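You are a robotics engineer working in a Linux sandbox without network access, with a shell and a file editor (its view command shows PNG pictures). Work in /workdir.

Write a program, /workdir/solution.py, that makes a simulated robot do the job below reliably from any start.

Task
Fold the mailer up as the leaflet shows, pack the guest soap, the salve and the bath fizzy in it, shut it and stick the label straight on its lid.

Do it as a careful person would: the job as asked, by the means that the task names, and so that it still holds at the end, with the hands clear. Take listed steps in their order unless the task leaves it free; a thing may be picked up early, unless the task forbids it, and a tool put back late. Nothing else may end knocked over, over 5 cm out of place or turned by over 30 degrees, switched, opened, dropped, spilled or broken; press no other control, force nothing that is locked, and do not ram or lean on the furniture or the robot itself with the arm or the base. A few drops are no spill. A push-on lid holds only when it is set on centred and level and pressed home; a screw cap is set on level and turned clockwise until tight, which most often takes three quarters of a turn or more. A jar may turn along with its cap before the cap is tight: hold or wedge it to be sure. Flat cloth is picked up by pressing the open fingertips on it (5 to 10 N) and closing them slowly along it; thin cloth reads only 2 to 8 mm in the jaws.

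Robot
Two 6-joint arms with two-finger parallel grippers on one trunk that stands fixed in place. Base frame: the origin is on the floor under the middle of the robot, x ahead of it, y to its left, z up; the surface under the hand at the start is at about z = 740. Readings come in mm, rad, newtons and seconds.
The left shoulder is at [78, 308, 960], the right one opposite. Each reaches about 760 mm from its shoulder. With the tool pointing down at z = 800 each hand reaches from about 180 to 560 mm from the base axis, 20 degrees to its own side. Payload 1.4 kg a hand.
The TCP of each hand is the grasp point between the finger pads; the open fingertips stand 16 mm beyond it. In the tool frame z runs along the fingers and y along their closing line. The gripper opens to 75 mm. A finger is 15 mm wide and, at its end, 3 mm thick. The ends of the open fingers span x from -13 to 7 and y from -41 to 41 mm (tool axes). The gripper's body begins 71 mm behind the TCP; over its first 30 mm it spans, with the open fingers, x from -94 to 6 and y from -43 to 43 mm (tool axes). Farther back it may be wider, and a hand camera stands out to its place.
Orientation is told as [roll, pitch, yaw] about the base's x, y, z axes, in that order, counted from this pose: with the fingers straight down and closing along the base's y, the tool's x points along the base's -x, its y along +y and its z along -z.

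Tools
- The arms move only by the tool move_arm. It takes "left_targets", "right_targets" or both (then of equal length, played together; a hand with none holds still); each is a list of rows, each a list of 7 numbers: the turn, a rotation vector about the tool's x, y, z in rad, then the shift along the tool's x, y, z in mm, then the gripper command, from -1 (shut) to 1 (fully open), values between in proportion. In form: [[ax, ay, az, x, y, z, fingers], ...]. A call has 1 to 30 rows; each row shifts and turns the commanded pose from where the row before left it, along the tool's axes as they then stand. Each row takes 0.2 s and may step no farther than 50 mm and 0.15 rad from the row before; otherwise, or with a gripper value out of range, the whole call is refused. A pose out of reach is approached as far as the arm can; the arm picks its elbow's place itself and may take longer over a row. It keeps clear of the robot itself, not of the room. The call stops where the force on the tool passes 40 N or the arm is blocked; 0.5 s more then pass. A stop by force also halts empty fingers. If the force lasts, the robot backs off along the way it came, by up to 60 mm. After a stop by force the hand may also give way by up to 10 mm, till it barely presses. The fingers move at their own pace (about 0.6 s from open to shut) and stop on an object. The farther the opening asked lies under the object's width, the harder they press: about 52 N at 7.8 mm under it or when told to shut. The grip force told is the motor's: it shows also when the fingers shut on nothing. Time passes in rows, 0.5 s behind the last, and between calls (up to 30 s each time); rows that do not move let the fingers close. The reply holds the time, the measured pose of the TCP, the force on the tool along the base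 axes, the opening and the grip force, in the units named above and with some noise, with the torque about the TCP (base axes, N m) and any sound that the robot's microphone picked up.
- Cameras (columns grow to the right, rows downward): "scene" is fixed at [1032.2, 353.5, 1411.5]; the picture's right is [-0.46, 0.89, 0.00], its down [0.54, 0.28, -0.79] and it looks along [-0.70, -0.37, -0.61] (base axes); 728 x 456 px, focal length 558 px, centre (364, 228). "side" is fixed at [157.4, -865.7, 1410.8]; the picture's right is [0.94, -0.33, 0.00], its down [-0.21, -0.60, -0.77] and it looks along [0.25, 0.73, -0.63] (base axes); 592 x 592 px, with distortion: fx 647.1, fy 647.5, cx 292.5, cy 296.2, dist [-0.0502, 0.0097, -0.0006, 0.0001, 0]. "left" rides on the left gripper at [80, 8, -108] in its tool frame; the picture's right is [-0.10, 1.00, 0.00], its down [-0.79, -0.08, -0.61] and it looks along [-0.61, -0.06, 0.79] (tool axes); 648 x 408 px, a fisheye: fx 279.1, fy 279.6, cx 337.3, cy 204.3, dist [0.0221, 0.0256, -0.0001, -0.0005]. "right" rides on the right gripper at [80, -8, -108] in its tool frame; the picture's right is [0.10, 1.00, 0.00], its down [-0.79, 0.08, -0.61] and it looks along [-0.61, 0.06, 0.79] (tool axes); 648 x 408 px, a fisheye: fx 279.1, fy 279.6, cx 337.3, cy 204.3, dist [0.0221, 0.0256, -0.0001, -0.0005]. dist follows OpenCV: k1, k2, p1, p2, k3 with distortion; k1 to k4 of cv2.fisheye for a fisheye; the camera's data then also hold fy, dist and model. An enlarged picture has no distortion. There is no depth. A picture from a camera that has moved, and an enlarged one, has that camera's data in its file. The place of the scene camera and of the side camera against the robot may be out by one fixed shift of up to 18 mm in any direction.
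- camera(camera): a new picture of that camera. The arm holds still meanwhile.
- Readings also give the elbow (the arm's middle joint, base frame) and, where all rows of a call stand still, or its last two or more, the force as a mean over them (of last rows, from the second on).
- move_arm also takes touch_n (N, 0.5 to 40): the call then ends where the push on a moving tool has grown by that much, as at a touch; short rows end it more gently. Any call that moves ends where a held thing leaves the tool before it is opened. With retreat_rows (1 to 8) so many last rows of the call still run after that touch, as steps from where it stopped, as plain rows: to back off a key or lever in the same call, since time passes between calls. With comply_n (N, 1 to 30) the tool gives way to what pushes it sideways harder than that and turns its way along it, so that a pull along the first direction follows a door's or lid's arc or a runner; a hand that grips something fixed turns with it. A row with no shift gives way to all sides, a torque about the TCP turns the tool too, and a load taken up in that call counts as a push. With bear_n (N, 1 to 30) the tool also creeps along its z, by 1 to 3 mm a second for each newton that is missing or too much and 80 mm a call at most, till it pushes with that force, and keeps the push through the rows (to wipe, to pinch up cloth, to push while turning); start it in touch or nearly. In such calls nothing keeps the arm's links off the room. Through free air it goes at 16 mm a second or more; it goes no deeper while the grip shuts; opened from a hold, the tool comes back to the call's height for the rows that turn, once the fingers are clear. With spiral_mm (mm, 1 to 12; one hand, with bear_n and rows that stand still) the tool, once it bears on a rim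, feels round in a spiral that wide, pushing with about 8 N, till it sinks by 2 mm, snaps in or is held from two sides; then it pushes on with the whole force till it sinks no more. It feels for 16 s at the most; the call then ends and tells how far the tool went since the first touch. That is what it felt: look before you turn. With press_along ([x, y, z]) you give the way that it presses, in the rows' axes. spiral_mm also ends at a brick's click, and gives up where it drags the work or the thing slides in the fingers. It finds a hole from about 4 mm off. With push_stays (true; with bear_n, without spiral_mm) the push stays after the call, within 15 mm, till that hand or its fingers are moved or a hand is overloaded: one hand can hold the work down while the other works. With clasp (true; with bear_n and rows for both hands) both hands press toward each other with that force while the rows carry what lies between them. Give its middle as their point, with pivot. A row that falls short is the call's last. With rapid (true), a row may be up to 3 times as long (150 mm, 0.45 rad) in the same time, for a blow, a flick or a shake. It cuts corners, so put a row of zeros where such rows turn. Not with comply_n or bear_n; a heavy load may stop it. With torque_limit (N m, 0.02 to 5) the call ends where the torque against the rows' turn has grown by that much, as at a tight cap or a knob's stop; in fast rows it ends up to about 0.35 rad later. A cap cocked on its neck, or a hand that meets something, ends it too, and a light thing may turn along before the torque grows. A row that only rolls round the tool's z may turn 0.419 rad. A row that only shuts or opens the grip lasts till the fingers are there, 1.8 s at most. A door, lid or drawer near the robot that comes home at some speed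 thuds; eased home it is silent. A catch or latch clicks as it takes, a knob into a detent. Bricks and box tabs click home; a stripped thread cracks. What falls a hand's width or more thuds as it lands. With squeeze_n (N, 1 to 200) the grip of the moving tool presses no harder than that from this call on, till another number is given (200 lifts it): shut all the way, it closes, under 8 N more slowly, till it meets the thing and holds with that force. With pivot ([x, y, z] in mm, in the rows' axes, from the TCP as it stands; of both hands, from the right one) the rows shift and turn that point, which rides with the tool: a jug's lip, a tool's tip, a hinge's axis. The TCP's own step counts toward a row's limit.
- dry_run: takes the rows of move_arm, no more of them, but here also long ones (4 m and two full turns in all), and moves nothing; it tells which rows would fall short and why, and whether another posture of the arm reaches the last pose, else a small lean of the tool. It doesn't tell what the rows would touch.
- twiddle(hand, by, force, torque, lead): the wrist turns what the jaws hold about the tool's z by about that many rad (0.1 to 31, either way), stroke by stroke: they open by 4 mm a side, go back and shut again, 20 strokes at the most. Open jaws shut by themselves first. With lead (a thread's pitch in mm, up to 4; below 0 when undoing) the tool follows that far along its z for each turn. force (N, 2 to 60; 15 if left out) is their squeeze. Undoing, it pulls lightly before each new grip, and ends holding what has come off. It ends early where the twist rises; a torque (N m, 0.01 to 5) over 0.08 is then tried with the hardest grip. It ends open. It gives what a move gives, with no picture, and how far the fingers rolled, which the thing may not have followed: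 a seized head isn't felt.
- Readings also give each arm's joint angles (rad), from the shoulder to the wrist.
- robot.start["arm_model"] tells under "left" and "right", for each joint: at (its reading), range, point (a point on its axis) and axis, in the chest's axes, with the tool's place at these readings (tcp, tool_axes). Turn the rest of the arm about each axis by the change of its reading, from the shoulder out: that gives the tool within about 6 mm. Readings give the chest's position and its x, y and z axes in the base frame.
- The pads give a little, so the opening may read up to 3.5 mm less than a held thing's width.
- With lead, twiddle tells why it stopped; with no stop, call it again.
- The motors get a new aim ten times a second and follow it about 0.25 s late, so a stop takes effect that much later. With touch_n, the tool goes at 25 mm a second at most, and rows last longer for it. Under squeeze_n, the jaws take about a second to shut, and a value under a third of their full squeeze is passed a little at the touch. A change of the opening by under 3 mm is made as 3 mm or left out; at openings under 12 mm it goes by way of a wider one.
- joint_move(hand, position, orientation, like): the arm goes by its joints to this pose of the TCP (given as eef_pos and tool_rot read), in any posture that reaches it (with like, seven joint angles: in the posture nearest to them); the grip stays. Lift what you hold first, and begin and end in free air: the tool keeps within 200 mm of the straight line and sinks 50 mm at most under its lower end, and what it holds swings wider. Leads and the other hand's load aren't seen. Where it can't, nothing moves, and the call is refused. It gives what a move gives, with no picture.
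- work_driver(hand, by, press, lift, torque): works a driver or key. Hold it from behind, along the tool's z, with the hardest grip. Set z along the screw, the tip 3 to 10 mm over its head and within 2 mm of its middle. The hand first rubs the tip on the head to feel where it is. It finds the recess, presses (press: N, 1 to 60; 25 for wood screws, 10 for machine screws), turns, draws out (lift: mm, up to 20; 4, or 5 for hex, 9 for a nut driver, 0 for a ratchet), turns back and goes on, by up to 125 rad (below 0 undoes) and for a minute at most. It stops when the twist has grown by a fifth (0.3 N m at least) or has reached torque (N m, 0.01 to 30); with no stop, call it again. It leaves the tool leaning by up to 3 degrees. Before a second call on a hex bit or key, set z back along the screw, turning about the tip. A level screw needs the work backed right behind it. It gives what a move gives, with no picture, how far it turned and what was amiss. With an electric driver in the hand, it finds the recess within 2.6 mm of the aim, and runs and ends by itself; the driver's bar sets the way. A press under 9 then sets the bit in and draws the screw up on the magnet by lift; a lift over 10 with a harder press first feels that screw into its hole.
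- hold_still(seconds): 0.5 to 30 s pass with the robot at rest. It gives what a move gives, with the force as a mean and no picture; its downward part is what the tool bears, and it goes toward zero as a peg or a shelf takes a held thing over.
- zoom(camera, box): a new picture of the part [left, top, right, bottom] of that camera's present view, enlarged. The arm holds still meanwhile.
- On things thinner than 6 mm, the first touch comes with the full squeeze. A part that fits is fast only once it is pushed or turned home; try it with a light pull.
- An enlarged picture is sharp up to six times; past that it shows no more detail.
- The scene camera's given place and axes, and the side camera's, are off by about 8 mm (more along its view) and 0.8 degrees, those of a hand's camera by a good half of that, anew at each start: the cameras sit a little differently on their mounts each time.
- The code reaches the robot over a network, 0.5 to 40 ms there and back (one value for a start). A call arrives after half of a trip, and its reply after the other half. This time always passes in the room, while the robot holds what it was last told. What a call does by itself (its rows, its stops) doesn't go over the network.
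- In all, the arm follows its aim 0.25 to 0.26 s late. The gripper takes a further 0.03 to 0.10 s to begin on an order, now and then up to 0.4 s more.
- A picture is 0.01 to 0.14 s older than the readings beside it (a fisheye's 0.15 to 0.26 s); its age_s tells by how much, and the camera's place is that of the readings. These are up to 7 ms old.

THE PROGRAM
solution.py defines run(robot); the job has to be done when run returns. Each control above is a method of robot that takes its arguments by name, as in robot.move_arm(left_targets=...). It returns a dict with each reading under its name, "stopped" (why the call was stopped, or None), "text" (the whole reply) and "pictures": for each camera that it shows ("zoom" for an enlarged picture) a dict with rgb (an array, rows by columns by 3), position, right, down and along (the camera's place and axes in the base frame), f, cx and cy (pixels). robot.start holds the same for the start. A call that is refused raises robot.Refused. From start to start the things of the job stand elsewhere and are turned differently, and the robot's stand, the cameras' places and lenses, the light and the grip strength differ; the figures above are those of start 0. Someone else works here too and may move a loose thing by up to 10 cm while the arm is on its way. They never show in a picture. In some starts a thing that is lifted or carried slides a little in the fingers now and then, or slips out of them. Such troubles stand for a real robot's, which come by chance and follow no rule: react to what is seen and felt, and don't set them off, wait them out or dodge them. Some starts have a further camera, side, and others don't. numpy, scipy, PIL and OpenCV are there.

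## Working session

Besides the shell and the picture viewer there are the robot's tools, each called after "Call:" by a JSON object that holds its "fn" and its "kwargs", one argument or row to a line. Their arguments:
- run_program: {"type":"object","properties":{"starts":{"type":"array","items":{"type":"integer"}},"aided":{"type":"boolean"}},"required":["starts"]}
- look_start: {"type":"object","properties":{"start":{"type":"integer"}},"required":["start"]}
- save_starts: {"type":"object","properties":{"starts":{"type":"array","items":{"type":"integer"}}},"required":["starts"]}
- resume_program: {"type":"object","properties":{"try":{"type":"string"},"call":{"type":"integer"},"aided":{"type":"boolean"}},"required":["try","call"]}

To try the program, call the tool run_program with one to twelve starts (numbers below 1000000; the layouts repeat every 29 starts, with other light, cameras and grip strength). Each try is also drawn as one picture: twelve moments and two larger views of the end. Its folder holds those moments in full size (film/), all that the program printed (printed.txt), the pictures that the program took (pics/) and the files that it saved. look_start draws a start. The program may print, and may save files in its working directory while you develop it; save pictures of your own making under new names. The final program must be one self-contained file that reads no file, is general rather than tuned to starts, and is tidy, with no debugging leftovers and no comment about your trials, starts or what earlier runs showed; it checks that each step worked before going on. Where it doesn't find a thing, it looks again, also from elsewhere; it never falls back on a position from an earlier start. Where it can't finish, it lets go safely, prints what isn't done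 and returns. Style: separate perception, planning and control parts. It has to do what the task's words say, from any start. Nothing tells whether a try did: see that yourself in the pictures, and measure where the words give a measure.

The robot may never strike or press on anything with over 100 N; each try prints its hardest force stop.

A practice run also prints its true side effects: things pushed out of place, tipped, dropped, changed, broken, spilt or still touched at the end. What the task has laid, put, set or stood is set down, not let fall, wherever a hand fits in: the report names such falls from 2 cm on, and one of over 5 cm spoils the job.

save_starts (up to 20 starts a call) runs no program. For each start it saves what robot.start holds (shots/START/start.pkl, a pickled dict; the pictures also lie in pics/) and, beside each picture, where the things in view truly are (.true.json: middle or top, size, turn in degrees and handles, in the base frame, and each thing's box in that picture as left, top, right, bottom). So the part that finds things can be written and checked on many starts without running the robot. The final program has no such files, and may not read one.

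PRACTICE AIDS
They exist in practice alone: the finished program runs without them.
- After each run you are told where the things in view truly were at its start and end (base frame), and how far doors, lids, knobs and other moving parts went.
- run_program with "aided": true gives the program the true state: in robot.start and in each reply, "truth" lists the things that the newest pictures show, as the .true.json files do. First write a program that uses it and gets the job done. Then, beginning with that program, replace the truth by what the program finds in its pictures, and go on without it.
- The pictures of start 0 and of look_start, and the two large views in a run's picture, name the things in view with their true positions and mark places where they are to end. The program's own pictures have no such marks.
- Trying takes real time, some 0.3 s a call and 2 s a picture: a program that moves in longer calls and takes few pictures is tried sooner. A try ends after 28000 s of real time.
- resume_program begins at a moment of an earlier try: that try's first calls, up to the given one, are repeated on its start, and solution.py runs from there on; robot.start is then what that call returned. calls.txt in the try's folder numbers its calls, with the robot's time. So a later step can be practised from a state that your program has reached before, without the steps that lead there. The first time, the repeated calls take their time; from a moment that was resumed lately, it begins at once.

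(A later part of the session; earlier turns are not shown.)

```bash
cd /workdir && cat > tmp/c13.py <<'EOF'
from c4 import *
for s,H in ((7,'right'),(17,'left'),(0,'right')):
    j,sg,rays,_,V=D[s]; M=j.rig.models; calibrate(M,sg,rays,j.box); print(s)
    for h,r,seen in sg:
        if h==H:
            t=L[s]['box']@seen@inverse(M[h].camera_on(np.eye(4))); q=joint_angles(h,r); d=np.degrees(joint_angles(h,t)-q)
            print(np.degrees(q).round().astype(int),d,round(d[1:4].sum(),1),np.degrees(rotation_vector(r[:3,:3].T@t[:3,:3])),(t-r)[:3,3])
EOF
./py tmp/c13.py
```

```text
7
[27 44 61 75 90 27] [-1.1  5.6 -8.4  7.9 -0.9 -4.1] 5.1 [ 1.3  4.9 -2.9] [-1.4 -9.9 -1.6]
[ 9 39 90 43 51 13] [-0.4  4.4 -6.7  7.4 -0.7 -3.4] 5.1 [0.  3.7 0.2] [ 1.4 -3.1 -2.4]
[ 13  19 116  26  58 -41] [-0.9  4.4 -4.9  5.9 -1.1 -3.8] 5.4 [-3.4  2.5 -0.2] [ 1.  -4.3 -8.3]
[ 34  43  70  70  76 -76] [-1.7  5.4 -8.   8.1 -0.7 -4.6] 5.5 [-5.   0.2 -1.6] [  4.1 -10.5  -3.6]
[ 39  47  70  73 102 -10] [-2.1  5.2 -7.7  7.4 -0.8 -4.7] 4.8 [-2.3  4.7 -3.6] [  6.6 -13.5   0.8]
[ 35  35  86  38 104  23] [-1.8  4.4 -5.7  6.4 -1.5 -5. ] 5.2 [ 1.   5.4 -4.4] [  1.5 -15.2 -10.8]
[ 12  29 100  38  78  63] [-1.   4.6 -5.9  6.8 -0.8 -3.7] 5.4 [ 4.1  3.1 -1.7] [-2.7 -6.3 -7.4]
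[ 9 47 74 76 68 36] [-0.4  5.2 -8.1  7.8 -0.9 -3.4] 4.8 [ 1.5  4.2 -1.2] [ 1.2 -1.9  4.8]
[24 52 63 62 59  6] [-0.9  5.4 -8.3  8.8 -0.9 -4.2] 5.8 [-0.6  4.5 -0.3] [-1.7 -9.  -3.1]
17
[56 40 68 72 90 56] [-2.2  3.8 -4.5  5.7  0.1 -2.4] 5.0 [-4.1  2.9  0.2] [ 8.7 17.3 -5.3]
[46 41 88 20 64 54] [-2.   3.8 -5.1  7.4 -0.8 -2.4] 6.2 [-3.9  2.8 -1.8] [  7.9  15.1 -15.3]
[ 55  29 102  14  79  -1] [-2.4  3.1 -2.9  5.4 -1.1 -2.5] 5.7 [ 0.   5.1 -0.7] [  8.7  19.2 -17.5]
[ 63  51  55  69  77 -46] [-2.2  3.5 -4.2  6.3  0.2 -2.3] 5.6 [ 3.4  3.6 -1.1] [10.6 21.2 -8.3]
[ 64  56  48  64 112  51] [-2.3  3.5 -4.2  5.  -0.3 -2.7] 4.4 [-3.8  3.1  2.2] [ 11.9  21.9 -11.6]
[ 50  38  85  39  88 100] [-2.   3.5 -3.9  5.7 -0.2 -2.4] 5.3 [-5.1 -1.1  0.3] [  6.4  18.3 -15.5]
[47 64 43 73 62 77] [-1.2  6.2 -9.9  9.5  0.1 -1.9] 5.8 [-4.4  1.1 -1.9] [ 1.8 14.3 -8.3]
[53 59 50 52 64 38] [-2.   5.9 -9.1  9.5 -0.2 -2.3] 6.3 [-3.2  3.7 -2.1] [  9.7  18.8 -13.8]
0
[16 25 91 65 90 16] [ 0.7 -4.   5.4 -5.9 -0.1  2.8] -4.5 [-1.5 -4.3  2.1] [ 0.6  6.9 -1.6]
[-11  31 103  56  52 -15] [-0.9 -3.5  4.8 -5.6 -0.2  0.9] -4.3 [ 0.7 -3.9 -1.1] [-0.1 -3.9 -1.6]
[-13   9 126  43  53 -72] [-1.2 -3.6  3.5 -3.8 -0.4  0.4] -3.8 [ 3.5 -1.5 -1. ] [ 0.2 -4.4  3.1]
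[ 20  17 110  59  77 -91] [ 0.7 -3.9  4.8 -5.7 -0.2  3. ] -4.8 [ 4.5 -0.2  1.2] [-0.7  4.6 -0.2]
[ 34  35  90  63 102 -16] [ 1.  -3.2  5.3 -6.3 -0.6  3.3] -4.3 [ 0.6 -4.4  3.2] [-3.6  9.8 -6.4]
[ 21  10 123  24  99   8] [ 0.9 -3.9  4.2 -4.7 -0.1  2.6] -4.4 [-1.2 -4.3  2.5] [-1.2  7.7  6.4]
[-11  16 117  39  74  40] [-0.9 -3.6  4.1 -4.9 -0.5  1. ] -4.4 [-3.2 -3.2  0.5] [ 2.6 -3.3  3.8]
[-5 39 90 74 72 22] [-0.7 -3.7  5.8 -7.1 -0.1  1.7] -4.9 [-2.2 -4.4  0.8] [ 2.  -2.  -8.2]
[  9  31  99  56  59 -13] [-0.  -3.6  5.4 -6.5 -0.1  2.1] -4.6 [ 0.7 -3.9 -0.3] [ 0.1  1.7 -2.6]
```

```bash
cd /workdir
python - <<'EOF'
from rep import *
rep('src/20_arm.py','''    fit = least_squares(misfit, np.r_[place_of(blank), np.zeros(2 * len(ArmModel.SPREAD))],
                        loss="soft_l1", f_scale=2.5, max_nfev=25, ftol=1e-4)
    left_over = misfit(fit.x)[:6 * len(sightings)] * 0.4
    return on_table(*fit.x[:3]), float(np.sqrt(np.mean(left_over ** 2)))''','''    best = np.r_[place_of(blank), np.zeros(2 * len(ArmModel.SPREAD))]
    for loss in ("soft_l1", "cauchy"):
        best = least_squares(misfit, best, loss=loss, f_scale=2, max_nfev=25, ftol=1e-4).x
    left_over = misfit(best)[:6 * len(sightings)] * 0.4
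    return on_table(*best[:3]), float(np.sqrt(np.mean(left_over ** 2)))''')
rep('src/42_room.py','''    def margin(self, hand, tip):
        """How much room (mm) an arm has at this pose; a degree to a joint's end counts as 2 mm."""
        angles = joint_angles(hand, tip)
        return min(self.free(arm_balls(hand, angles)), *2 * np.degrees(np.r_[angles - JOINT_LOW, JOINT_HIGH - angles]))
''','''    def margin(self, hand, tip):
        """How much room (mm) an arm has at this pose; a degree to a joint's end counts as 2 mm."""
        angles = joint_angles(hand, tip)
        ends = 2 * np.degrees(np.r_[angles - JOINT_LOW, JOINT_HIGH - angles].min())
        if ends < 0:
            return ends - separation(as_right(hand, arm_chain(angles)[0]), tip)[0]
        return min(self.free(arm_balls(hand, angles)), ends)
''')
rep('src/45_folds.py','''    rank, heading, *lean = best = max(''','''    rank, heading, *lean = max(''','''    print("pin", hand, spots[rank], heading, lean, round(merit(best)))\n''','')
EOF
cat > tmp/pl2.py <<'EOF'
from vw import *
room=Room(); del room.blocks['unexplored']
t=time.time(); [room.margin('left',rest_pose('left')) for _ in range(1000)]; print(time.time()-t)
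lift=lift_edge((135, 176), (1, 0), -90, 48, 40)
def mg(h,st,B): return round(min(room.margin(h,B@w.pose) for w in for_hand(h,st)))
for y in(10,-60,-130,-190):
  for x,a in((280,-90),(310,-90),(340,-90),(370,-90),(330,-100),(330,-80)):
    B=on_table(x,y,a)
    ob=np.vstack([other_arm_balls('right',B@s.pose,s.opening) for s in lift[::3]])
    pin=plan_pin(room,'left',B,[(x,172) for x in(30,50,70)],ob); p=for_hand('left',pin)[1].pose
    try: hv=plan_heave(room,'right',B,on_table(375,y,-90))
    except Failure: hv=[0,0]
    print((x,y,a),'lift',mg('right',lift,B),'scoop',mg('right',scoop_flap(),B),'pin',mg('left',pin,B),round(gap_between(arm_balls('left',joint_angles('left',B@p)),ob)),p[:3,3],p[:3,2],hv[0],hv[1])
EOF
./py tmp/pl2.py
```

```text
0.18003201484680176
(280, 10, -90) lift 47 scoop 47 pin 24 24 [-30. 172.   9.] [ 0.  0. -1.] (0, 50, 10) [94 16 10]
(310, 10, -90) lift 47 scoop 47 pin 40 28 [-30.  172.    9.9] [ 0.   0.1 -1. ] (0, 50, 10) [94 16 10]
(340, 10, -90) lift 25 scoop 47 pin 42 28 [-30.  172.   10.7] [ 0.3  0.  -1. ] (0, 50, 6) [90 16  6]
(370, 10, -90) lift -35 scoop 3 pin 52 34 [-30. 172.  11.] [ 0.3  0.1 -1. ] (0, 50, -2) [74 40 -2]
(330, 10, -100) lift 47 scoop 47 pin 60 28 [-30. 172.  11.] [ 0.3  0.1 -1. ] (0, 50, 10) [94  8 10]
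(330, 10, -80) lift -33 scoop -18 pin 30 28 [-30.  172.    9.7] [ 0.1  0.  -1. ] (0, 50, -2) [78 24 -2]
(280, -60, -90) lift 47 scoop 47 pin 56 28 [-30.  172.   10.7] [ 0.3  0.  -1. ] (0, 50, 18) [94 24 18]
(310, -60, -90) lift 47 scoop 47 pin 60 28 [-30. 172.  11.] [ 0.3  0.1 -1. ] (0, 50, 10) [94 24 10]
(340, -60, -90) lift 39 scoop 47 pin 32 28 [-30. 172.  11.] [ 0.3  0.1 -1. ] (0, 50, 6) [90 24  6]
(370, -60, -90) lift -21 scoop 22 pin 40 23 [-30.  172.    9.9] [ 0.1  0.3 -1. ] (0, 50, -2) [74 40 -2]
(330, -60, -100) lift 47 scoop 47 pin 27 22 [-30.  172.   10.9] [ 0.3  0.1 -1. ] (0, 50, 10) [94 16 10]
(330, -60, -80) lift -15 scoop 13 pin 42 28 [-30.  172.   10.7] [ 0.3  0.  -1. ] (0, 50, -2) [78 32 -2]
(280, -130, -90) lift 47 scoop 47 pin 30 28 [-30. 172.  11.] [ 0.3  0.1 -1. ] (0, 50, 14) [86 32 14]
(310, -130, -90) lift 47 scoop 47 pin 22 26 [-30.  172.    9.9] [ 0.1  0.3 -1. ] (0, 50, 6) [86 40  6]
(340, -130, -90) lift 39 scoop 47 pin 37 39 [-30.  172.   10.5] [ 0.3  0.3 -0.9] (0, 55, 6) [86 40  6]
(370, -130, -90) lift -17 scoop -16 pin 22 34 [-30.  172.   11.1] [ 0.3  0.4 -0.9] (0, 50, -2) [66 40 -2]
(330, -130, -100) lift 47 scoop 47 pin 26 36 [-30.  172.   10.6] [ 0.1  0.4 -0.9] (0, 50, 14) [90 32 14]
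(330, -130, -80) lift 22 scoop -15 pin 26 26 [-30.  172.    9.9] [ 0.1  0.3 -1. ] (0, 65, 2) [74 40  2]
(280, -190, -90) lift 47 scoop 47 pin 35 45 [-30.  172.   11.5] [ 0.4  0.1 -0.9] (0, 60, 14) [82 40 14]
(310, -190, -90) lift 47 scoop 45 pin 28 47 [-30.  172.   10.4] [ 0.3  0.4 -0.9] (0, 65, 10) [78 40 10]
(340, -190, -90) lift 34 scoop 25 pin 27 48 [-30.  172.   11.9] [ 0.4  0.4 -0.8] (0, 55, 2) [70 40  2]
(370, -190, -90) lift -20 scoop -32 pin 31 56 [-30.  172.   11.9] [ 0.4  0.5 -0.8] (0, 65, -2) [66 40 -2]
(330, -190, -100) lift 47 scoop 47 pin 22 60 [-30.  172.   11.2] [ 0.4  0.4 -0.8] (0, 50, 10) [86 40 10]
(330, -190, -80) lift 21 scoop -26 pin 24 44 [-30.  172.   12.1] [ 0.4  0.3 -0.9] (0, 55, -2) [58 40 -2]
```

```bash
cd /workdir && python - <<'EOF'
from rep import *
rep('src/42_room.py','''    def margin(self, hand, tip):''','''    def margin(self, hand, tip, opening=None):''',
'''        return min(self.free(arm_balls(hand, angles)), ends)
''','''        if opening is not None:
            ends = min(ends, self.clearance(finger_edges(tip, opening)).min() + 10)
        return min(self.free(arm_balls(hand, angles)), ends)
''','''                       "unexplored": (on_table(0, 0, 0), 0, (2000, 2000, 70))}
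''','''                       "unexplored": (on_table(0, 0, 0), 0, (2000, 2000, 70))}
        self.table_edge = 0.0
''')
open('src/48_places.py','w').write('''def make_stages():
    """For each stage of the work: the mailer's shape, how much table it needs before its middle, and key waypoints."""
    def ends(*strokes):
        return [step for stroke in strokes for step in (stroke[0], stroke[len(stroke) // 2], stroke[-1])]

    walls = {"front": 87, "back": 87} | {f"{hand} {wall} ear": 90 for hand in HANDS for wall in ("front", "back")}
    sides = [walls | {f"{hand} {part}": 90 for hand in hands for part in ("outer", "top", "inner")}
             for hands in (["right"], HANDS)]
    wing = scoop_wing() + ends(raise_wing(), leave_wing(), roll_wing(), pressing_side(0))
    flap = ends(*fold_ear("lid", 89, 160), clamp_tuck())
    return {
        "flat": ({}, 35, {"left": pin_down((30, 172), -45, (24, -24)),
                          "right": ends(lift_flap(), scoop_flap(), swing_lid((0, 55, 6), (82, 36, 6)))}),
        "walls": ({"back": 40}, 75, {"left": ends(catch_front_wall()) + [anchor_front_wall(104)],
                                     "right": ends(swing_lid((56, 32, 30), (108, -7, 30)), leave_flap((82, 0, 30)))}),
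        "ears": ({"front": 87, "back": 50}, 75,
                 {"left": ends(*fold_ear("front", 87, 115), *fold_ear("back", 87, 115), take_ears()),
                  "right": ends(*fold_ear("front", 87, 142), *fold_ear("back", 52, 142), stand_back_wall(52))}),
        "right side": (walls, 65, {"left": take_ears(), "right": wing}),
        "left side": (sides[0], 65, {"left": wing, "right": [holding_side()]}),
        "lid": (sides[1], 75, {"left": flap + [steadying_lid().but(back=55), *(setting_down(*spot) for spot in
                                                                               ((0, 33), (52, 10), (-52, 22)))],
                               "right": flap + [holding_tuck(0, 80, 35)] + ends(roll_tuck()) + lower_lid()[2:6]}),
    }


STAGES = make_stages()


def room_for(room, stage, box):
    """The room (mm) that the mailer and the arms have at each key moment of a stage."""
    angles, footing, strokes = STAGES[stage]
    return np.array([room.clearance(apply(box, mailer_points(angles))).min() + 5,
                     2 * (box[0, 3] - room.table_edge - footing) + 20,
                     *(room.margin(hand, box @ step.pose, step.opening)
                       for hand, stroke in strokes.items() for step in for_hand(hand, stroke))])


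def plan_place(room, box, stage, *later):
    """The place near the present one that suits a stage of the work, and if it can, later ones."""
    def want(stage, place):
        return np.linalg.norm(np.maximum(28 - room_for(room, stage, on_table(*place)), 0), 4)

    def cost(place):
        return (want(stage, place) ** 2 + sum(min(want(name, place), 30) for name in later)
                + np.linalg.norm((place - place_of(box)) * (1, 1, 2)) / 6 + (place[2] + 90) ** 2 / 10)

    start = min((np.array([x, box[1, 3] + y, -90]) for x in (320, 380) for y in range(-60, 181, 40)), key=cost)
    simplex = np.vstack([start, start + np.diag([20, 20, 4])])
    return on_table(*minimize(cost, start, method="Nelder-Mead",
                              options={"initial_simplex": simplex, "xatol": 2, "fatol": 2, "maxfev": 90}).x)


''')
rep('src/00_head.py','import least_squares','import least_squares, minimize')
cut('src/42_room.py','def mailer_balls','def other_arm_balls','''def mailer_points(angles):
    frames = panel_frames(angles)
    return np.vstack([apply(frames[name], panel.samples) for name, panel in PANELS.items()])


def mailer_balls(box, angles):
    """Small balls that cover the mailer."""
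    return np.pad(apply(box, mailer_points(angles)), ((0, 0), (0, 1)), constant_values=CARD)


''')
rep('src/10_mailer.py','''    def samples(self, step=16):''','''    @functools.cached_property
    def samples(self, step=16):''')
rep('src/32_things.py','samples()','samples')
rep('src/45_folds.py','''def lift_edge(edge, outward, heading, length, degrees):
    """One finger presses against a flat panel's cut edge and, by friction, bends it up a little."""
    outward = np.array([*outward, 0.0])
    touch = Waypoint((*edge, 0.5), heading, 11 * outward[:2], FORK, finger=outward)''','''def lift_flap(degrees=40, length=48):
    """One finger presses against the flat flap's cut edge and, by friction, bends it up a little."""
    outward = RIGHTWARD
    touch = Waypoint((135, 172, 0.5), -90, (11, 0), FORK, finger=outward)''',
'''def inner_wall(''','''def take_ears():
    return [holding_ears(56).but(back=60), holding_ears(56), holding_ears(8), holding_ears()]


def inner_wall(''','''def straddling_tuck(''','''def clamp_tuck():
    around = holding_tuck(0, 0, 22, -12, 40)
    return [around.but(back=75), around, around.but(opening=0.0), around.but(opening=0.0, force=5 * DOWN)]


def straddling_tuck(''')
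EOF
cat >> vw.py <<'EOF'
def start_views(s):
    V={c:View(p) for c,p in pickle.load(open(f'/workdir/shots/{s}/start.pkl','rb'))['pictures'].items()}
    for v in V.values(): v.rgb=v.rgb*white_balance(v)
    return V
def true_room(s):
    l=L[s]; r=Room(); G={n:on_table(*p[:2],y)@pose((0,0,5)) for n,(p,y) in l['goods'].items()}
    r.furnish(l['label']@pose((0,0,75)),G,l['leaflet']); r.table_edge=apply(l['box'],mailer_points({}))[:,0].min()-10; r.goods=G; return r
EOF
cat > tmp/pl3.py <<'EOF'
from vw import *
if 'leaflet' not in L[0]:
    for s in L: V=start_views(s); L[s]['leaflet']=find_leaflet([V[h] for h in HANDS],L[s]['box'])
    pickle.dump(L,open('tmp/layouts.pkl','wb'))
names=list(STAGES)
for s in [int(a) for a in sys.argv[1:]] or L:
    r=true_room(s); B=L[s]['box']; t=time.time(); out=f'{s:2d} e{r.table_edge:3.0f} l{L[s]["leaflet"][0,3]:.0f}'
    for i,n in enumerate(names):
        B=plan_place(r,B,n,*names[i+1:min(i+2+(n=="ears"),5)]); m=room_for(r,n,B); out+=' |%4.0f%5.0f%5.0f:%3.0f#%-2d'%(*place_of(B),m.min(),m.argmin())
    print(out,round(time.time()-t))
EOF
./py tmp/pl3.py
```

```text
 0 e155 l595 | 286 -105  -88: 19#13 | 348  -47  -86: 17#0  | 358  -53  -88: 14#0  | 372 -122  -84: 28#2  | 359 -150  -89: 28#0  | 381  -31  -88: 13#24 7
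 1 e270 l725 | 356  -62  -93: 28#11 | 361  -63  -92: 31#8  | 361  -62  -92: 29#14 | 363  -63  -90: 29#2  | 363  -64  -90: 36#20 | 372   25  -92: 21#8  7
 2 e217 l720 | 316 -156  -99: 18#13 | 354  -93  -96: -8#0  | 365 -181 -100: 18#23 | 361 -159  -84: 16#7  | 361 -176  -86: 28#0  | 380  -62  -85:  8#24 8
 3 e272 l845 | 356  -56  -93: 28#13 | 359  -56  -92: 31#3  | 363  -57  -91: 30#14 | 363  -59  -90: 29#2  | 363  -59  -90: 36#20 | 372   25  -92: 21#8  7
 4 e157 l720 | 356 -100  -97: 27#13 | 354  -98  -98: 26#0  | 362 -103  -93: 27#23 | 358  -78  -86: 17#7  | 357  -93  -89: 28#0  | 373   19  -91: 22#8  7
 5 e285 l735 | 363  -86  -95: 27#9  | 363  -71  -95: 28#1  | 364  -71  -98: 27#23 | 363  -74  -91: 29#0  | 363  -75  -91: 28#3  | 373   27  -92: 22#8  7
 6 e 85 l565 | 200  -16  -64: 24#13 | 358  -34  -93: 28#9  | 359  -32  -93: 27#31 | 379  -11  -90: 29#7  | 379  -10  -90: 32#3  | 372   26  -92: 22#8  7
 7 e289 l815 | 368  -64  -96: 28#13 | 369  -64  -92: 31#1  | 369  -64  -92: 30#1  | 369  -64  -91: 35#2  | 370  -64  -91: 41#20 | 372   25  -92: 22#8  6
 8 e 99 l860 | 349  -51  -92: 28#13 | 359  -35  -92: 28#9  | 369    3  -87: 28#31 | 369    2  -89: 28#7  | 369    3  -89: 32#3  | 372   27  -92: 22#8  7
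 9 e107 l625 | 309  -88  -87: 28#13 | 359  -70  -92: 28#8  | 364  -60  -90: 30#23 | 365  -61  -90: 28#7  | 365  -60  -90: 37#20 | 372   26  -92: 22#8  7
10 e100 l635 | 271  -54  -78: 27#11 | 371  -45  -87: 16#7  | 404  -50  -96: 27#23 | 495   -6  -91: 28#7  | 496   -6  -90: 28#0  | 373   27  -92: 21#8  7
11 e119 l675 | 318 -101  -90: 27#13 | 358  -73  -93: 29#8  | 362  -73  -91: 29#14 | 364  -73  -91: 30#2  | 364  -72  -91: 35#20 | 371   35  -93: 21#8  7
12 e252 l850 | 347  -38  -91: 28#13 | 457   19  -90: 28#7  | 391  -18  -91: 28#31 | 507   53 -101: 21#7  | 510   43  -91: 28#0  | 372   28  -92: 21#8  8
13 e 96 l610 | 324   61  -90: 17#13 | 360  -26  -92: 32#3  | 361  -30  -92: 28#31 | 361  -29  -92: 29#2  | 361  -29  -91: 32#20 | 372   26  -92: 21#8  7
14 e274 l775 | 345  -93  -91: 28#0  | 351  -47  -86: 20#0  | 364 -110  -95: 28#23 | 363 -113  -92: 28#0  | 363 -114  -91: 29#0  | 374   12  -91: 21#8  7
15 e113 l600 | 298 -112  -90: 21#13 | 343  -35  -84: 10#0  | 350  -84  -87: 12#14 | 384 -124  -74: 27#2  | 374 -161  -88: 28#0  | 382  -31  -88: 13#24 7
16 e301 l695 | 345  -38  -91: 28#11 | 380  -33  -91: 28#1  | 382  -32  -91: 31#1  | 381  -30  -91: 30#7  | 381  -31  -91: 48#4  | 377   14  -91: 21#21 5
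17 e 55 l865 | 335 -122  -94: 28#13 | 358  -94  -97: 28#8  | 363  -99  -93: 28#0  | 365 -102  -92: 28#0  | 365 -102  -91: 28#0  | 373   21  -92: 22#8  7
18 e321 l865 | 361  -70  -94: 28#11 | 401  -35  -94: 28#9  | 400  -19  -92: 26#31 | 396  -10  -92: 28#7  | 396   -9  -91: 38#4  | 394    1  -90: 13#8  6
19 e129 l620 | 276  -60  -79: 26#13 | 362  -62  -91: 28#0  | 362  -62  -90: 28#14 | 370  -45  -86: 28#7  | 368  -46  -87: 28#0  | 372   25  -92: 22#8  6
```

```bash
cd /workdir && cat exp/e37.py | head -30; grep -n "holding_side" exp/*.py | head; ls runs/06[345]_start3/solution.py; for r in 063 064 065; do echo "-- $r"; sed -n '/^def run(robot)/,$p' runs/${r}_start3/solution.py; done; cat > tmp/pl4.py <<'EOF'
from vw import *
room=Room(); del room.blocks['unexplored']
for y in(10,-60,-130,-190):
  print(y,end=' ')
  for x,a in((320,-90),(350,-90),(380,-90),(350,-100),(350,-80)):
    try: hv=plan_second_heave(room,'right',on_table(x,y,a))
    except Failure: hv=None
    print((x,a),hv and (hv[0][1],*hv[1][::2],hv[2][0]),end=' | ')
  print()
EOF
./py tmp/pl4.py; grep -E "swing|free|front set" runs/062_start3/log.txt | cut -c1-200
```

```text
def run(robot):
    job=self=begin(robot); rig=job.rig
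    def at(wall,ear,gap,up,dy,lean=12):
        c=apply(panel_frames({"back": wall, "right back ear": ear})["right back ear"],(147,96,0))+(0,dy,5.5)
        w=around_ears(*c,lean,gap,(wall-69)/10); return w.but(pose=w.pose@pose((0,0,up)))
    def st(tag):
        a=tangles(job); say(tag,tipat(job,'right'),a.get('back'),a.get('right back ear'))
    def outline(tag):
        T=rig.tip('right'); g=rig.gap('right')/2; s=np.sign(T[:3,1]@job.box[:3,0])
        v=rig.look('side',apply(T,np.array([-20,s*g,-30])+50*np.r_[np.eye(3),-np.eye(3)])); im=np.ascontiguousarray((255*(v.rgb/255)**.6)[:,:,::-1].astype(np.uint8))
        for p in v.pixels(apply(T,[(x,s*g,-u) for u,x in((82,11),(57,9.5),(29,8),(0,6),(0,-6),(29,-27),(57,-50),(70,-89))])): cv2.circle(im,tuple(int(q) for q in p),2,(0,0,255),-1)
        NP[0]+=1; cv2.imwrite(f'p{NP[0]:02d}_{tag}.png',im)
    self.do('right',[Waypoint((170,-20,40),-90,(-15,-10),58)]); outline('f')
    for up,dy in ((8,10),(18,10),(30,8)):
        A=lambda w,e,g:at(w,e,g,up,dy)
        self.do('right',[A(69,36,58).but(back=30),A(69,36,58),A(69,62,52),A(69,85,42)]); rig.look('side'); rig.wait(); st(f'up{up}')
        if up==18: outline('g'); rig.look('side')
        for w in (73,77,81,85):
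            self.go('right',[A(w,85,42)],30); st(w)
        for i in range(2): rig.wait(1); st('wait')
        self.go('right',[A(69,85,42),A(69,62,52),A(69,36,58),A(69,36,58).but(back=30)])
runs/063_start3/solution.py
runs/064_start3/solution.py
runs/065_start3/solution.py
-- 063
def run(robot):
    job=self=begin(robot); rig=job.rig
    PEEK.update(['rolled up','pinch','raised','rolled','done'])
    job.fold_side('right'); checkpoint(job,'raised'); job.observe(); job.roll_side('right'); checkpoint(job,'done')
-- 064
def run(robot):
    job=self=begin(robot); rig=job.rig
    PEEK.update(['free','rolled up','raised','done'])
    job.observe(); job.roll_side('right'); job.go('right',[job.last['right'].but(opening=3)]); job.let_go('left'); FRESH[0]=True; job.mark('free'); checkpoint(job,'half')
    job.fold_side('left'); checkpoint(job,'raised'); job.observe(); job.roll_side('left'); job.let_go('left'); job.let_go('right'); job.rest(); job.observe(); job.mark('done'); checkpoint(job,'done')
-- 065
def run(robot):
    job=self=begin(robot); rig=job.rig
    PEEK.update(['done'])
    job.observe(); job.roll_side('left'); checkpoint(job,'closed')
    for i,w in enumerate([holding_side(),holding_side(8),holding_side(16),holding_side(24),holding_side(24,-5),holding_side(24,3),holding_side()]):
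        job.go('left',[w],20,squeeze_n=12); job.mark(f's{i}')
    job.let_go('left'); job.mark('l')
    for i,w in enumerate([holding_side(),holding_side(16),holding_side(30),holding_side(30,-5),holding_side(30,3),holding_side()]):
        job.go('right',[w.but((0,0,-4))],20,squeeze_n=12); job.mark(f's{i}')
    job.let_go('right'); job.rest(); job.observe(); job.mark('done'); checkpoint(job,'done')
10 (320, -90) (24, 116, 22, 76) | (350, -90) (24, 116, 22, 76) | (380, -90) (24, 116, 22, 76) | (350, -100) (24, 116, 22, 76) | (350, -80) (24, 116, 26, 80) | 
-60 (320, -90) (24, 116, 26, 76) | (350, -90) (24, 116, 30, 76) | (380, -90) (24, 116, 26, 80) | (350, -100) (24, 116, 22, 76) | (350, -80) (32, 116, 42, 84) | 
-130 (320, -90) (24, 116, 46, 80) | (350, -90) (32, 116, 50, 80) | (380, -90) (32, 116, 46, 84) | (350, -100) (24, 116, 34, 76) | (350, -80) (40, 88, 50, 88) | 
-190 (320, -90) None | (350, -90) None | (380, -90) None | (350, -100) (24, 116, 50, 80) | (350, -80) None | 
swing (116, -7, 22) t171 #115 L[-76.  -82.4  32.5] F[-0.  0. -1.] g6.7 R[108.3   8.3 107.9] F[ 3.  6. -2.] g2.0 | rf=-6 front=49 lo=2 | box [382.  -5. 746. -91.   3.]
front set t182 #118 L[-68.1 -45.   41. ] F[ 0. -2.  3.] g2.5 R[148.7  90.4 132.9] F[-3. -7. -0.] g50.4 | front=100 rf=7 lo=1 back=60 | box [389. -11. 745. -90.   3.]
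free t186 #121 L[-62.6 -91.2  72.8] F[ 3.  3. -3.] g44.0 R[155.9 100.2 132.9] F[-1. -7.  0.] g50.4 | rf=7 front=56 lo=1 | box [378. -12. 741. -91.   0.]
CHECKPOINT free call 122
```

```bash
cd /workdir && python - <<'EOF'
from rep import *
rep('src/48_places.py','swing_lid((56, 32, 30), (108, -7, 30)), leave_flap((82, 0, 30))','swing_lid((56, 32, 50), (108, -7, 50)), leave_flap((84, 0, 50))',
'room.clearance(apply(box, mailer_points(angles))).min() + 5','1.5 * room.clearance(apply(box, mailer_points(angles))).min()','28 - room_for','26 - room_for')
rep('tmp/pl3.py',"""if 'leaflet' not in L[0]:
    for s in L: V=start_views(s); L[s]['leaflet']=find_leaflet([V[h] for h in HANDS],L[s]['box'])
""","""if 'l2' not in L[0]:
    for s in L: L[s]['l2']=1; L[s]['leaflet']=on_table(*{0:(640,-225,-88),2:(675,-275,-88),7:(750,-165,-96),9:(645,-120,-78),17:(580,-165,-92),18:(780,15,-84)}.get(s,(true_room(s).table_edge+480,-100,-90)))
""")
cut('src/45_folds.py','def drag(motion)','def lift_flap','''def drag(hand, motion, spot, heading, *lean):
    """A fingertip presses on the mailer and takes part in this motion of it over the table."""
    touch = Waypoint(spot, heading, lean).against(DOWN)
    way = place_of(motion) * (SIDE[hand], 1, SIDE[hand]) * DRAG_EXCESS
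    poses = [moved(np.eye(4), *share * way) @ touch.pose for share in np.linspace(0, 1, 5)]
    pull = 6 * (DOWN + 0.6 * unit(poses[-1][:3, 3] - poses[0][:3, 3]))
    end = touch.but(pose=poses[-1])
    return ([touch.but((0, 0, 70)), touch.but((0, 0, 6)), touch.but(force=6 * DOWN)]
            + [touch.but(pose=p, force=pull) for p in poses] + [end.but((0, 0, 6)), end.but((0, 0, 80))])


def plan_drag(room, box, goal, spots):
    """For each hand, its stroke in a drag by both, on the earliest of these spots that leaves them room."""
    def options(hand, spot):
        for heading, *lean in itertools.product(range(-120, 1, 30), (0, 10, 25), (-20, -8, 8, 24)):
            stroke = drag(hand, inverse(box) @ goal, spot, heading, *lean)
            tips = [box @ step.pose for step in for_hand(hand, stroke[:2] + stroke[-2:])]
            yield (min(25, *(room.margin(hand, tip) for tip in tips)) - np.hypot(*lean) / 10, stroke,
                   [arm_balls(hand, joint_angles(hand, tip), 0.0) for tip in tips[1:3]])

    def pairs():
        for rank, spot in enumerate(spots):
            best = [sorted(options(hand, spot), key=lambda option: -option[0])[:20] for hand in HANDS]
            for left, right in itertools.product(*best):
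                gap = min(35, *map(gap_between, left[2], right[2]))
                yield left[0] + right[0] + gap - 3 * rank, {"left": left[1], "right": right[1]}

    return max(pairs(), key=lambda pair: pair[0])[1]


''')
open('src/48_places.py','a').write('''def step_towards(room, box, goal):
    """Where one drag can take the flat blank on its way to a goal, without pushing anything."""
    def merit(change):
        gap = min(room.clearance(apply(on_table(*start + share * change), points)).min() for share in (0.5, 1))
        return 10 * min(gap, 12) - np.linalg.norm((change - way) * (1, 1, 3))

    start, points = place_of(box), mailer_points({})
    way = place_of(goal) - start
    way *= min(1, 75 / (np.hypot(*way[:2]) + 1.3 * abs(way[2])))
    return on_table(*start + climb(merit, way, (8, 8, 3), 1))


''')
EOF
cat > tmp/pl5.py <<'EOF'
from vw import *
for s in L:
    r=true_room(s); B=L[s]['box']; G=plan_place(r,B,'flat','walls'); out=f'{s}'; t=time.time()
    for i in range(5):
        if separation(B,G)[0]<5 and separation(B,G)[1]<.05: break
        N=step_towards(r,B,G); S=plan_drag(r,B,N,[(72,y,CARD) for y in(20,85,170)]); T={h:[B@w.pose for w in for_hand(h,S[h])] for h in HANDS}
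        out+=' |%4.0f%5.0f%5.0f'%tuple(place_of(N))+f" Y{S['left'][2].pose[1,3]:.0f} m{min(r.margin(h,p) for h in HANDS for p in T[h]):.0f} g{min(gap_between(arm_balls('left',joint_angles('left',a),0),arm_balls('right',joint_angles('right',b),0)) for a,b in zip(*T.values())):.0f} c{r.clearance(apply(N,mailer_points({}))).min():.0f}"; B=N
    print(out,round(time.time()-t,1))
EOF
./py tmp/pl5.py > tmp/o5 & sleep 1; ./py tmp/pl3.py 0 2 6 10 12 15 17 18 19; wait; cat tmp/o5
```

```text
 0 e155 l640 | 340 -121  -92: 25#0  | 354 -108  -91: 26#0  | 358  -83  -90: 23#14 | 364 -135  -88: 26#2  | 363 -137  -89: 26#0  | 381  -30  -88: 13#24 9
 2 e217 l675 | 317 -155  -99: 18#13 | 353 -178  -99: 25#8  | 352 -179  -98: 18#23 | 366 -179 -100: 25#7  | 363 -180  -91: 26#3  | 381  -62  -85:  8#24 8
 6 e 85 l565 | 246   81  -79: 13#13 | 357  -27  -92: 29#3  | 360  -28  -93: 25#31 | 366  -15  -88: 26#7  | 366  -16  -89: 29#3  | 373   23  -91: 22#8  7
10 e100 l580 | 231  -51  -73: 20#13 | 360  -53  -89: 26#0  | 395  -49  -96: 25#23 | 416   11  -89:-20#0  | 441  -30  -91: 26#0  | 373   23  -91: 22#8  7
12 e252 l732 | 354  -34  -92: 26#13 | 358  -35  -92: 30#3  | 359  -35  -91: 26#14 | 500   58 -107: 20#7  | 508   48  -92: 26#3  | 372   26  -92: 22#8  8
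15 e113 l593 | 270  -90  -84: 19#13 | 348  -87  -86: 18#3  | 349  -85  -86: 11#14 | 378 -125  -78: 24#2  | 372 -155  -89: 26#3  | 383  -29  -89: 14#24 9
17 e 55 l580 | 294  -39  -91:-20#0  | 372  -81  -94: 26#0  | 372  -82  -94: 27#0  | 375  -83  -93: 26#0  | 377  -84  -92: 26#0  | 373   22  -91: 22#8  7
18 e321 l780 | 361  -75  -94: 26#11 | 399  -45  -96: 26#1  | 400  -19  -92: 25#31 | 396  -13  -92: 26#7  | 395  -13  -91: 38#1  | 394   -2  -90: 13#8  7
19 e129 l609 | 303 -108  -90: 23#13 | 357 -102  -92: 29#3  | 362  -46  -90: 27#14 | 362  -45  -90: 26#2  | 361  -45  -90: 31#0  | 373   22  -91: 22#8  7
0 | 274 -138  -83 Y20 m33 g54 c33 | 291 -109  -89 Y20 m26 g41 c15 1.2
1 | 363  -65  -91 Y20 m29 g41 c80 | 356  -65  -93 Y20 m41 g41 c85 1.1
2 | 345 -160  -84 Y20 m33 g37 c22 | 317 -155  -99 Y20 m41 g41 c14 1.1
3 | 362  -47  -94 Y20 m41 g41 c76 0.5
4 | 354 -100  -93 Y20 m41 g41 c27 0.5
5 | 372  -79  -96 Y20 m41 g41 c31 | 370  -69  -96 Y20 m41 g41 c21 1.1
6 | 234  -25  -92 Y20 m20 g54 c46 | 241   39  -85 Y20 m28 g54 c43 | 246   83  -79 Y20 m31 g54 c12 1.8
7 | 368  -74  -96 Y20 m37 g41 c99 0.6
8 | 317  -98  -79 Y20 m23 g39 c43 | 354  -90  -93 Y20 m41 g41 c42 1.1
9 | 308  -88  -88 Y20 m37 g54 c25 0.6
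10 | 274  -64  -80 Y20 m23 g67 c21 0.6
11 | 323 -109  -89 Y20 m26 g54 c68 | 354 -103  -93 Y20 m41 g41 c44 1.1
12 | 354  -34  -92 Y20 m36 g41 c41 0.6
13 | 300   24 -107 Y20 m40 g41 c24 | 326   67  -91 Y20 m34 g41 c14 1.2
14 | 354 -118  -94 Y20 m38 g41 c31 0.5
15 | 295 -149  -76 Y20 m36 g42 c19 | 301 -114  -90 Y20 m35 g41 c18 1.2
16 | 345  -30  -91 Y20 m48 g52 c52 | 351  -34  -92 Y20 m41 g41 c46 1.1
17 | 271 -169 -105 Y20 m27 g63 c41 | 328 -137  -97 Y20 m30 g41 c37 | 354 -122  -94 Y20 m41 g41 c37 1.7
18 | 434  -82 -110 Y20 m48 g42 c66 | 376  -77  -97 Y20 m37 g52 c90 | 361  -75  -94 Y20 m41 g41 c95 1.6
19 | 286  -46  -82 Y20 m24 g41 c18 0.6
```

```bash
cd /workdir && python - <<'EOF'
from rep import *
cut('src/48_places.py','        "lid": (sides[1]','    }\n','''        "packing": (sides[1], 65, {"left": [setting_down(*spot).but((0, 0, up)) for up in (0, 80)
                                            for spot in ((0, 33), (52, 10), (-52, 24))] + pressing_side(0),
                                   "right": [holding_side()]}),
        "lid": (sides[1], 75, {"left": flap + [steadying_lid().but(back=55)],
                               "right": flap + [holding_tuck(0, 80, 35)] + ends(roll_tuck()) + lower_lid()[2:6]}),
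''')
cut('src/48_places.py','    def cost(place)','    simplex','''    def cost(place, later=later):
        return (want(stage, place) ** 2 + sum(min(want(name, place), 30) for name in later) + (place[2] + 90) ** 2 / 10
                + np.linalg.norm(place - place_of(box)) / 6 + np.linalg.norm(place[:2] - (360, -40)) / 10)

    start = min((np.array([x, y, -90]) for x in range(260, 501, 40) for y in range(-200, 51, 25)),
                key=lambda place: cost(place, ()))
''')
rep('tmp/pl3.py','''*names[i+1:min(i+2+(n=="ears"),5)]''','''*names[i+1:i+2+(n=="ears")]''')
EOF
./py tmp/pl3.py 0 2 6 10 12 > tmp/o5 & sleep 1;  ./py tmp/pl3.py 13 15 17 18 19; wait; cat tmp/o5
```

```text
13 e 96 l576 | 277 -119  -90: 14#13 | 359  -56  -91: 31#3  | 359  -50  -91: 26#14 | 360  -49  -91: 26#2  | 359  -47  -90: 32#20 | 376  -22  -90: 49#11 | 373   21  -91: 22#8  10
15 e113 l593 | 283 -106  -88: 18#13 | 356 -150  -95: 27#6  | 349  -87  -87: 11#14 | 381 -116  -76: 26#2  | 359 -153  -92: 26#3  | 359 -150  -90: 31#11 | 382  -29  -88: 14#21 11
17 e 55 l580 | 237 -181  -88:  2#13 | 355 -107  -93: 27#3  | 359 -103  -92: 26#23 | 361 -103  -91: 27#2  | 361 -102  -91: 28#0  | 378  -28  -89: 52#11 | 373   22  -91: 22#8  12
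18 e321 l780 | 360  -43  -94: 26#13 | 399  -42  -96: 26#6  | 399  -25  -92: 26#1  | 394  -10  -91: 28#7  | 394  -11  -90: 36#1  | 394  -12  -89: 35#1  | 394    5  -90: 13#8  12
19 e129 l609 | 297  -99  -88: 23#13 | 359  -54  -91: 31#3  | 363  -44  -89: 27#14 | 526  -90  -94: 20#7  | 424 -105  -88: 26#3  | 423 -104  -90: 32#7  | 373   23  -91: 22#8  11
 0 e155 l640 | 341 -115  -91: 26#11 | 356  -89  -90: 26#0  | 358  -84  -90: 23#14 | 392 -156  -88: 26#0  | 367 -138  -87: 26#0  | 366 -137  -90: 39#11 | 383  -30  -89: 14#21 10
 2 e217 l675 | 317 -155  -99: 18#13 | 352 -177 -100: 26#0  | 363 -178  -99: 18#23 | 367 -182 -100: 25#20 | 363 -177  -90: 26#3  | 357 -154  -90: 27#7  | 382  -63  -85:  8#21 12
 6 e 85 l565 | 246  -99  -84: 12#13 | 357  -45  -92: 29#3  | 358  -28  -92: 26#31 | 369  -16  -88: 26#7  | 368  -17  -89: 31#3  | 375   -9  -90: 47#11 | 373   21  -91: 22#8  11
10 e100 l580 | 241    3  -76: 19#13 | 360  -53  -89: 26#0  | 361  -53  -90: 23#24 | 483   -4  -92: 24#0  | 469  -15  -91: 26#4  | 467  -16  -91: 53#2  | 373   22  -91: 22#8  11
12 e252 l732 | 355  -35  -93: 26#13 | 358  -39  -91: 31#3  | 363  -36  -89: 26#14 | 481   25  -84: 26#7  | 477   22  -89: 34#3  | 476   21  -90: 53#2  | 373   23  -91: 22#8  11
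```

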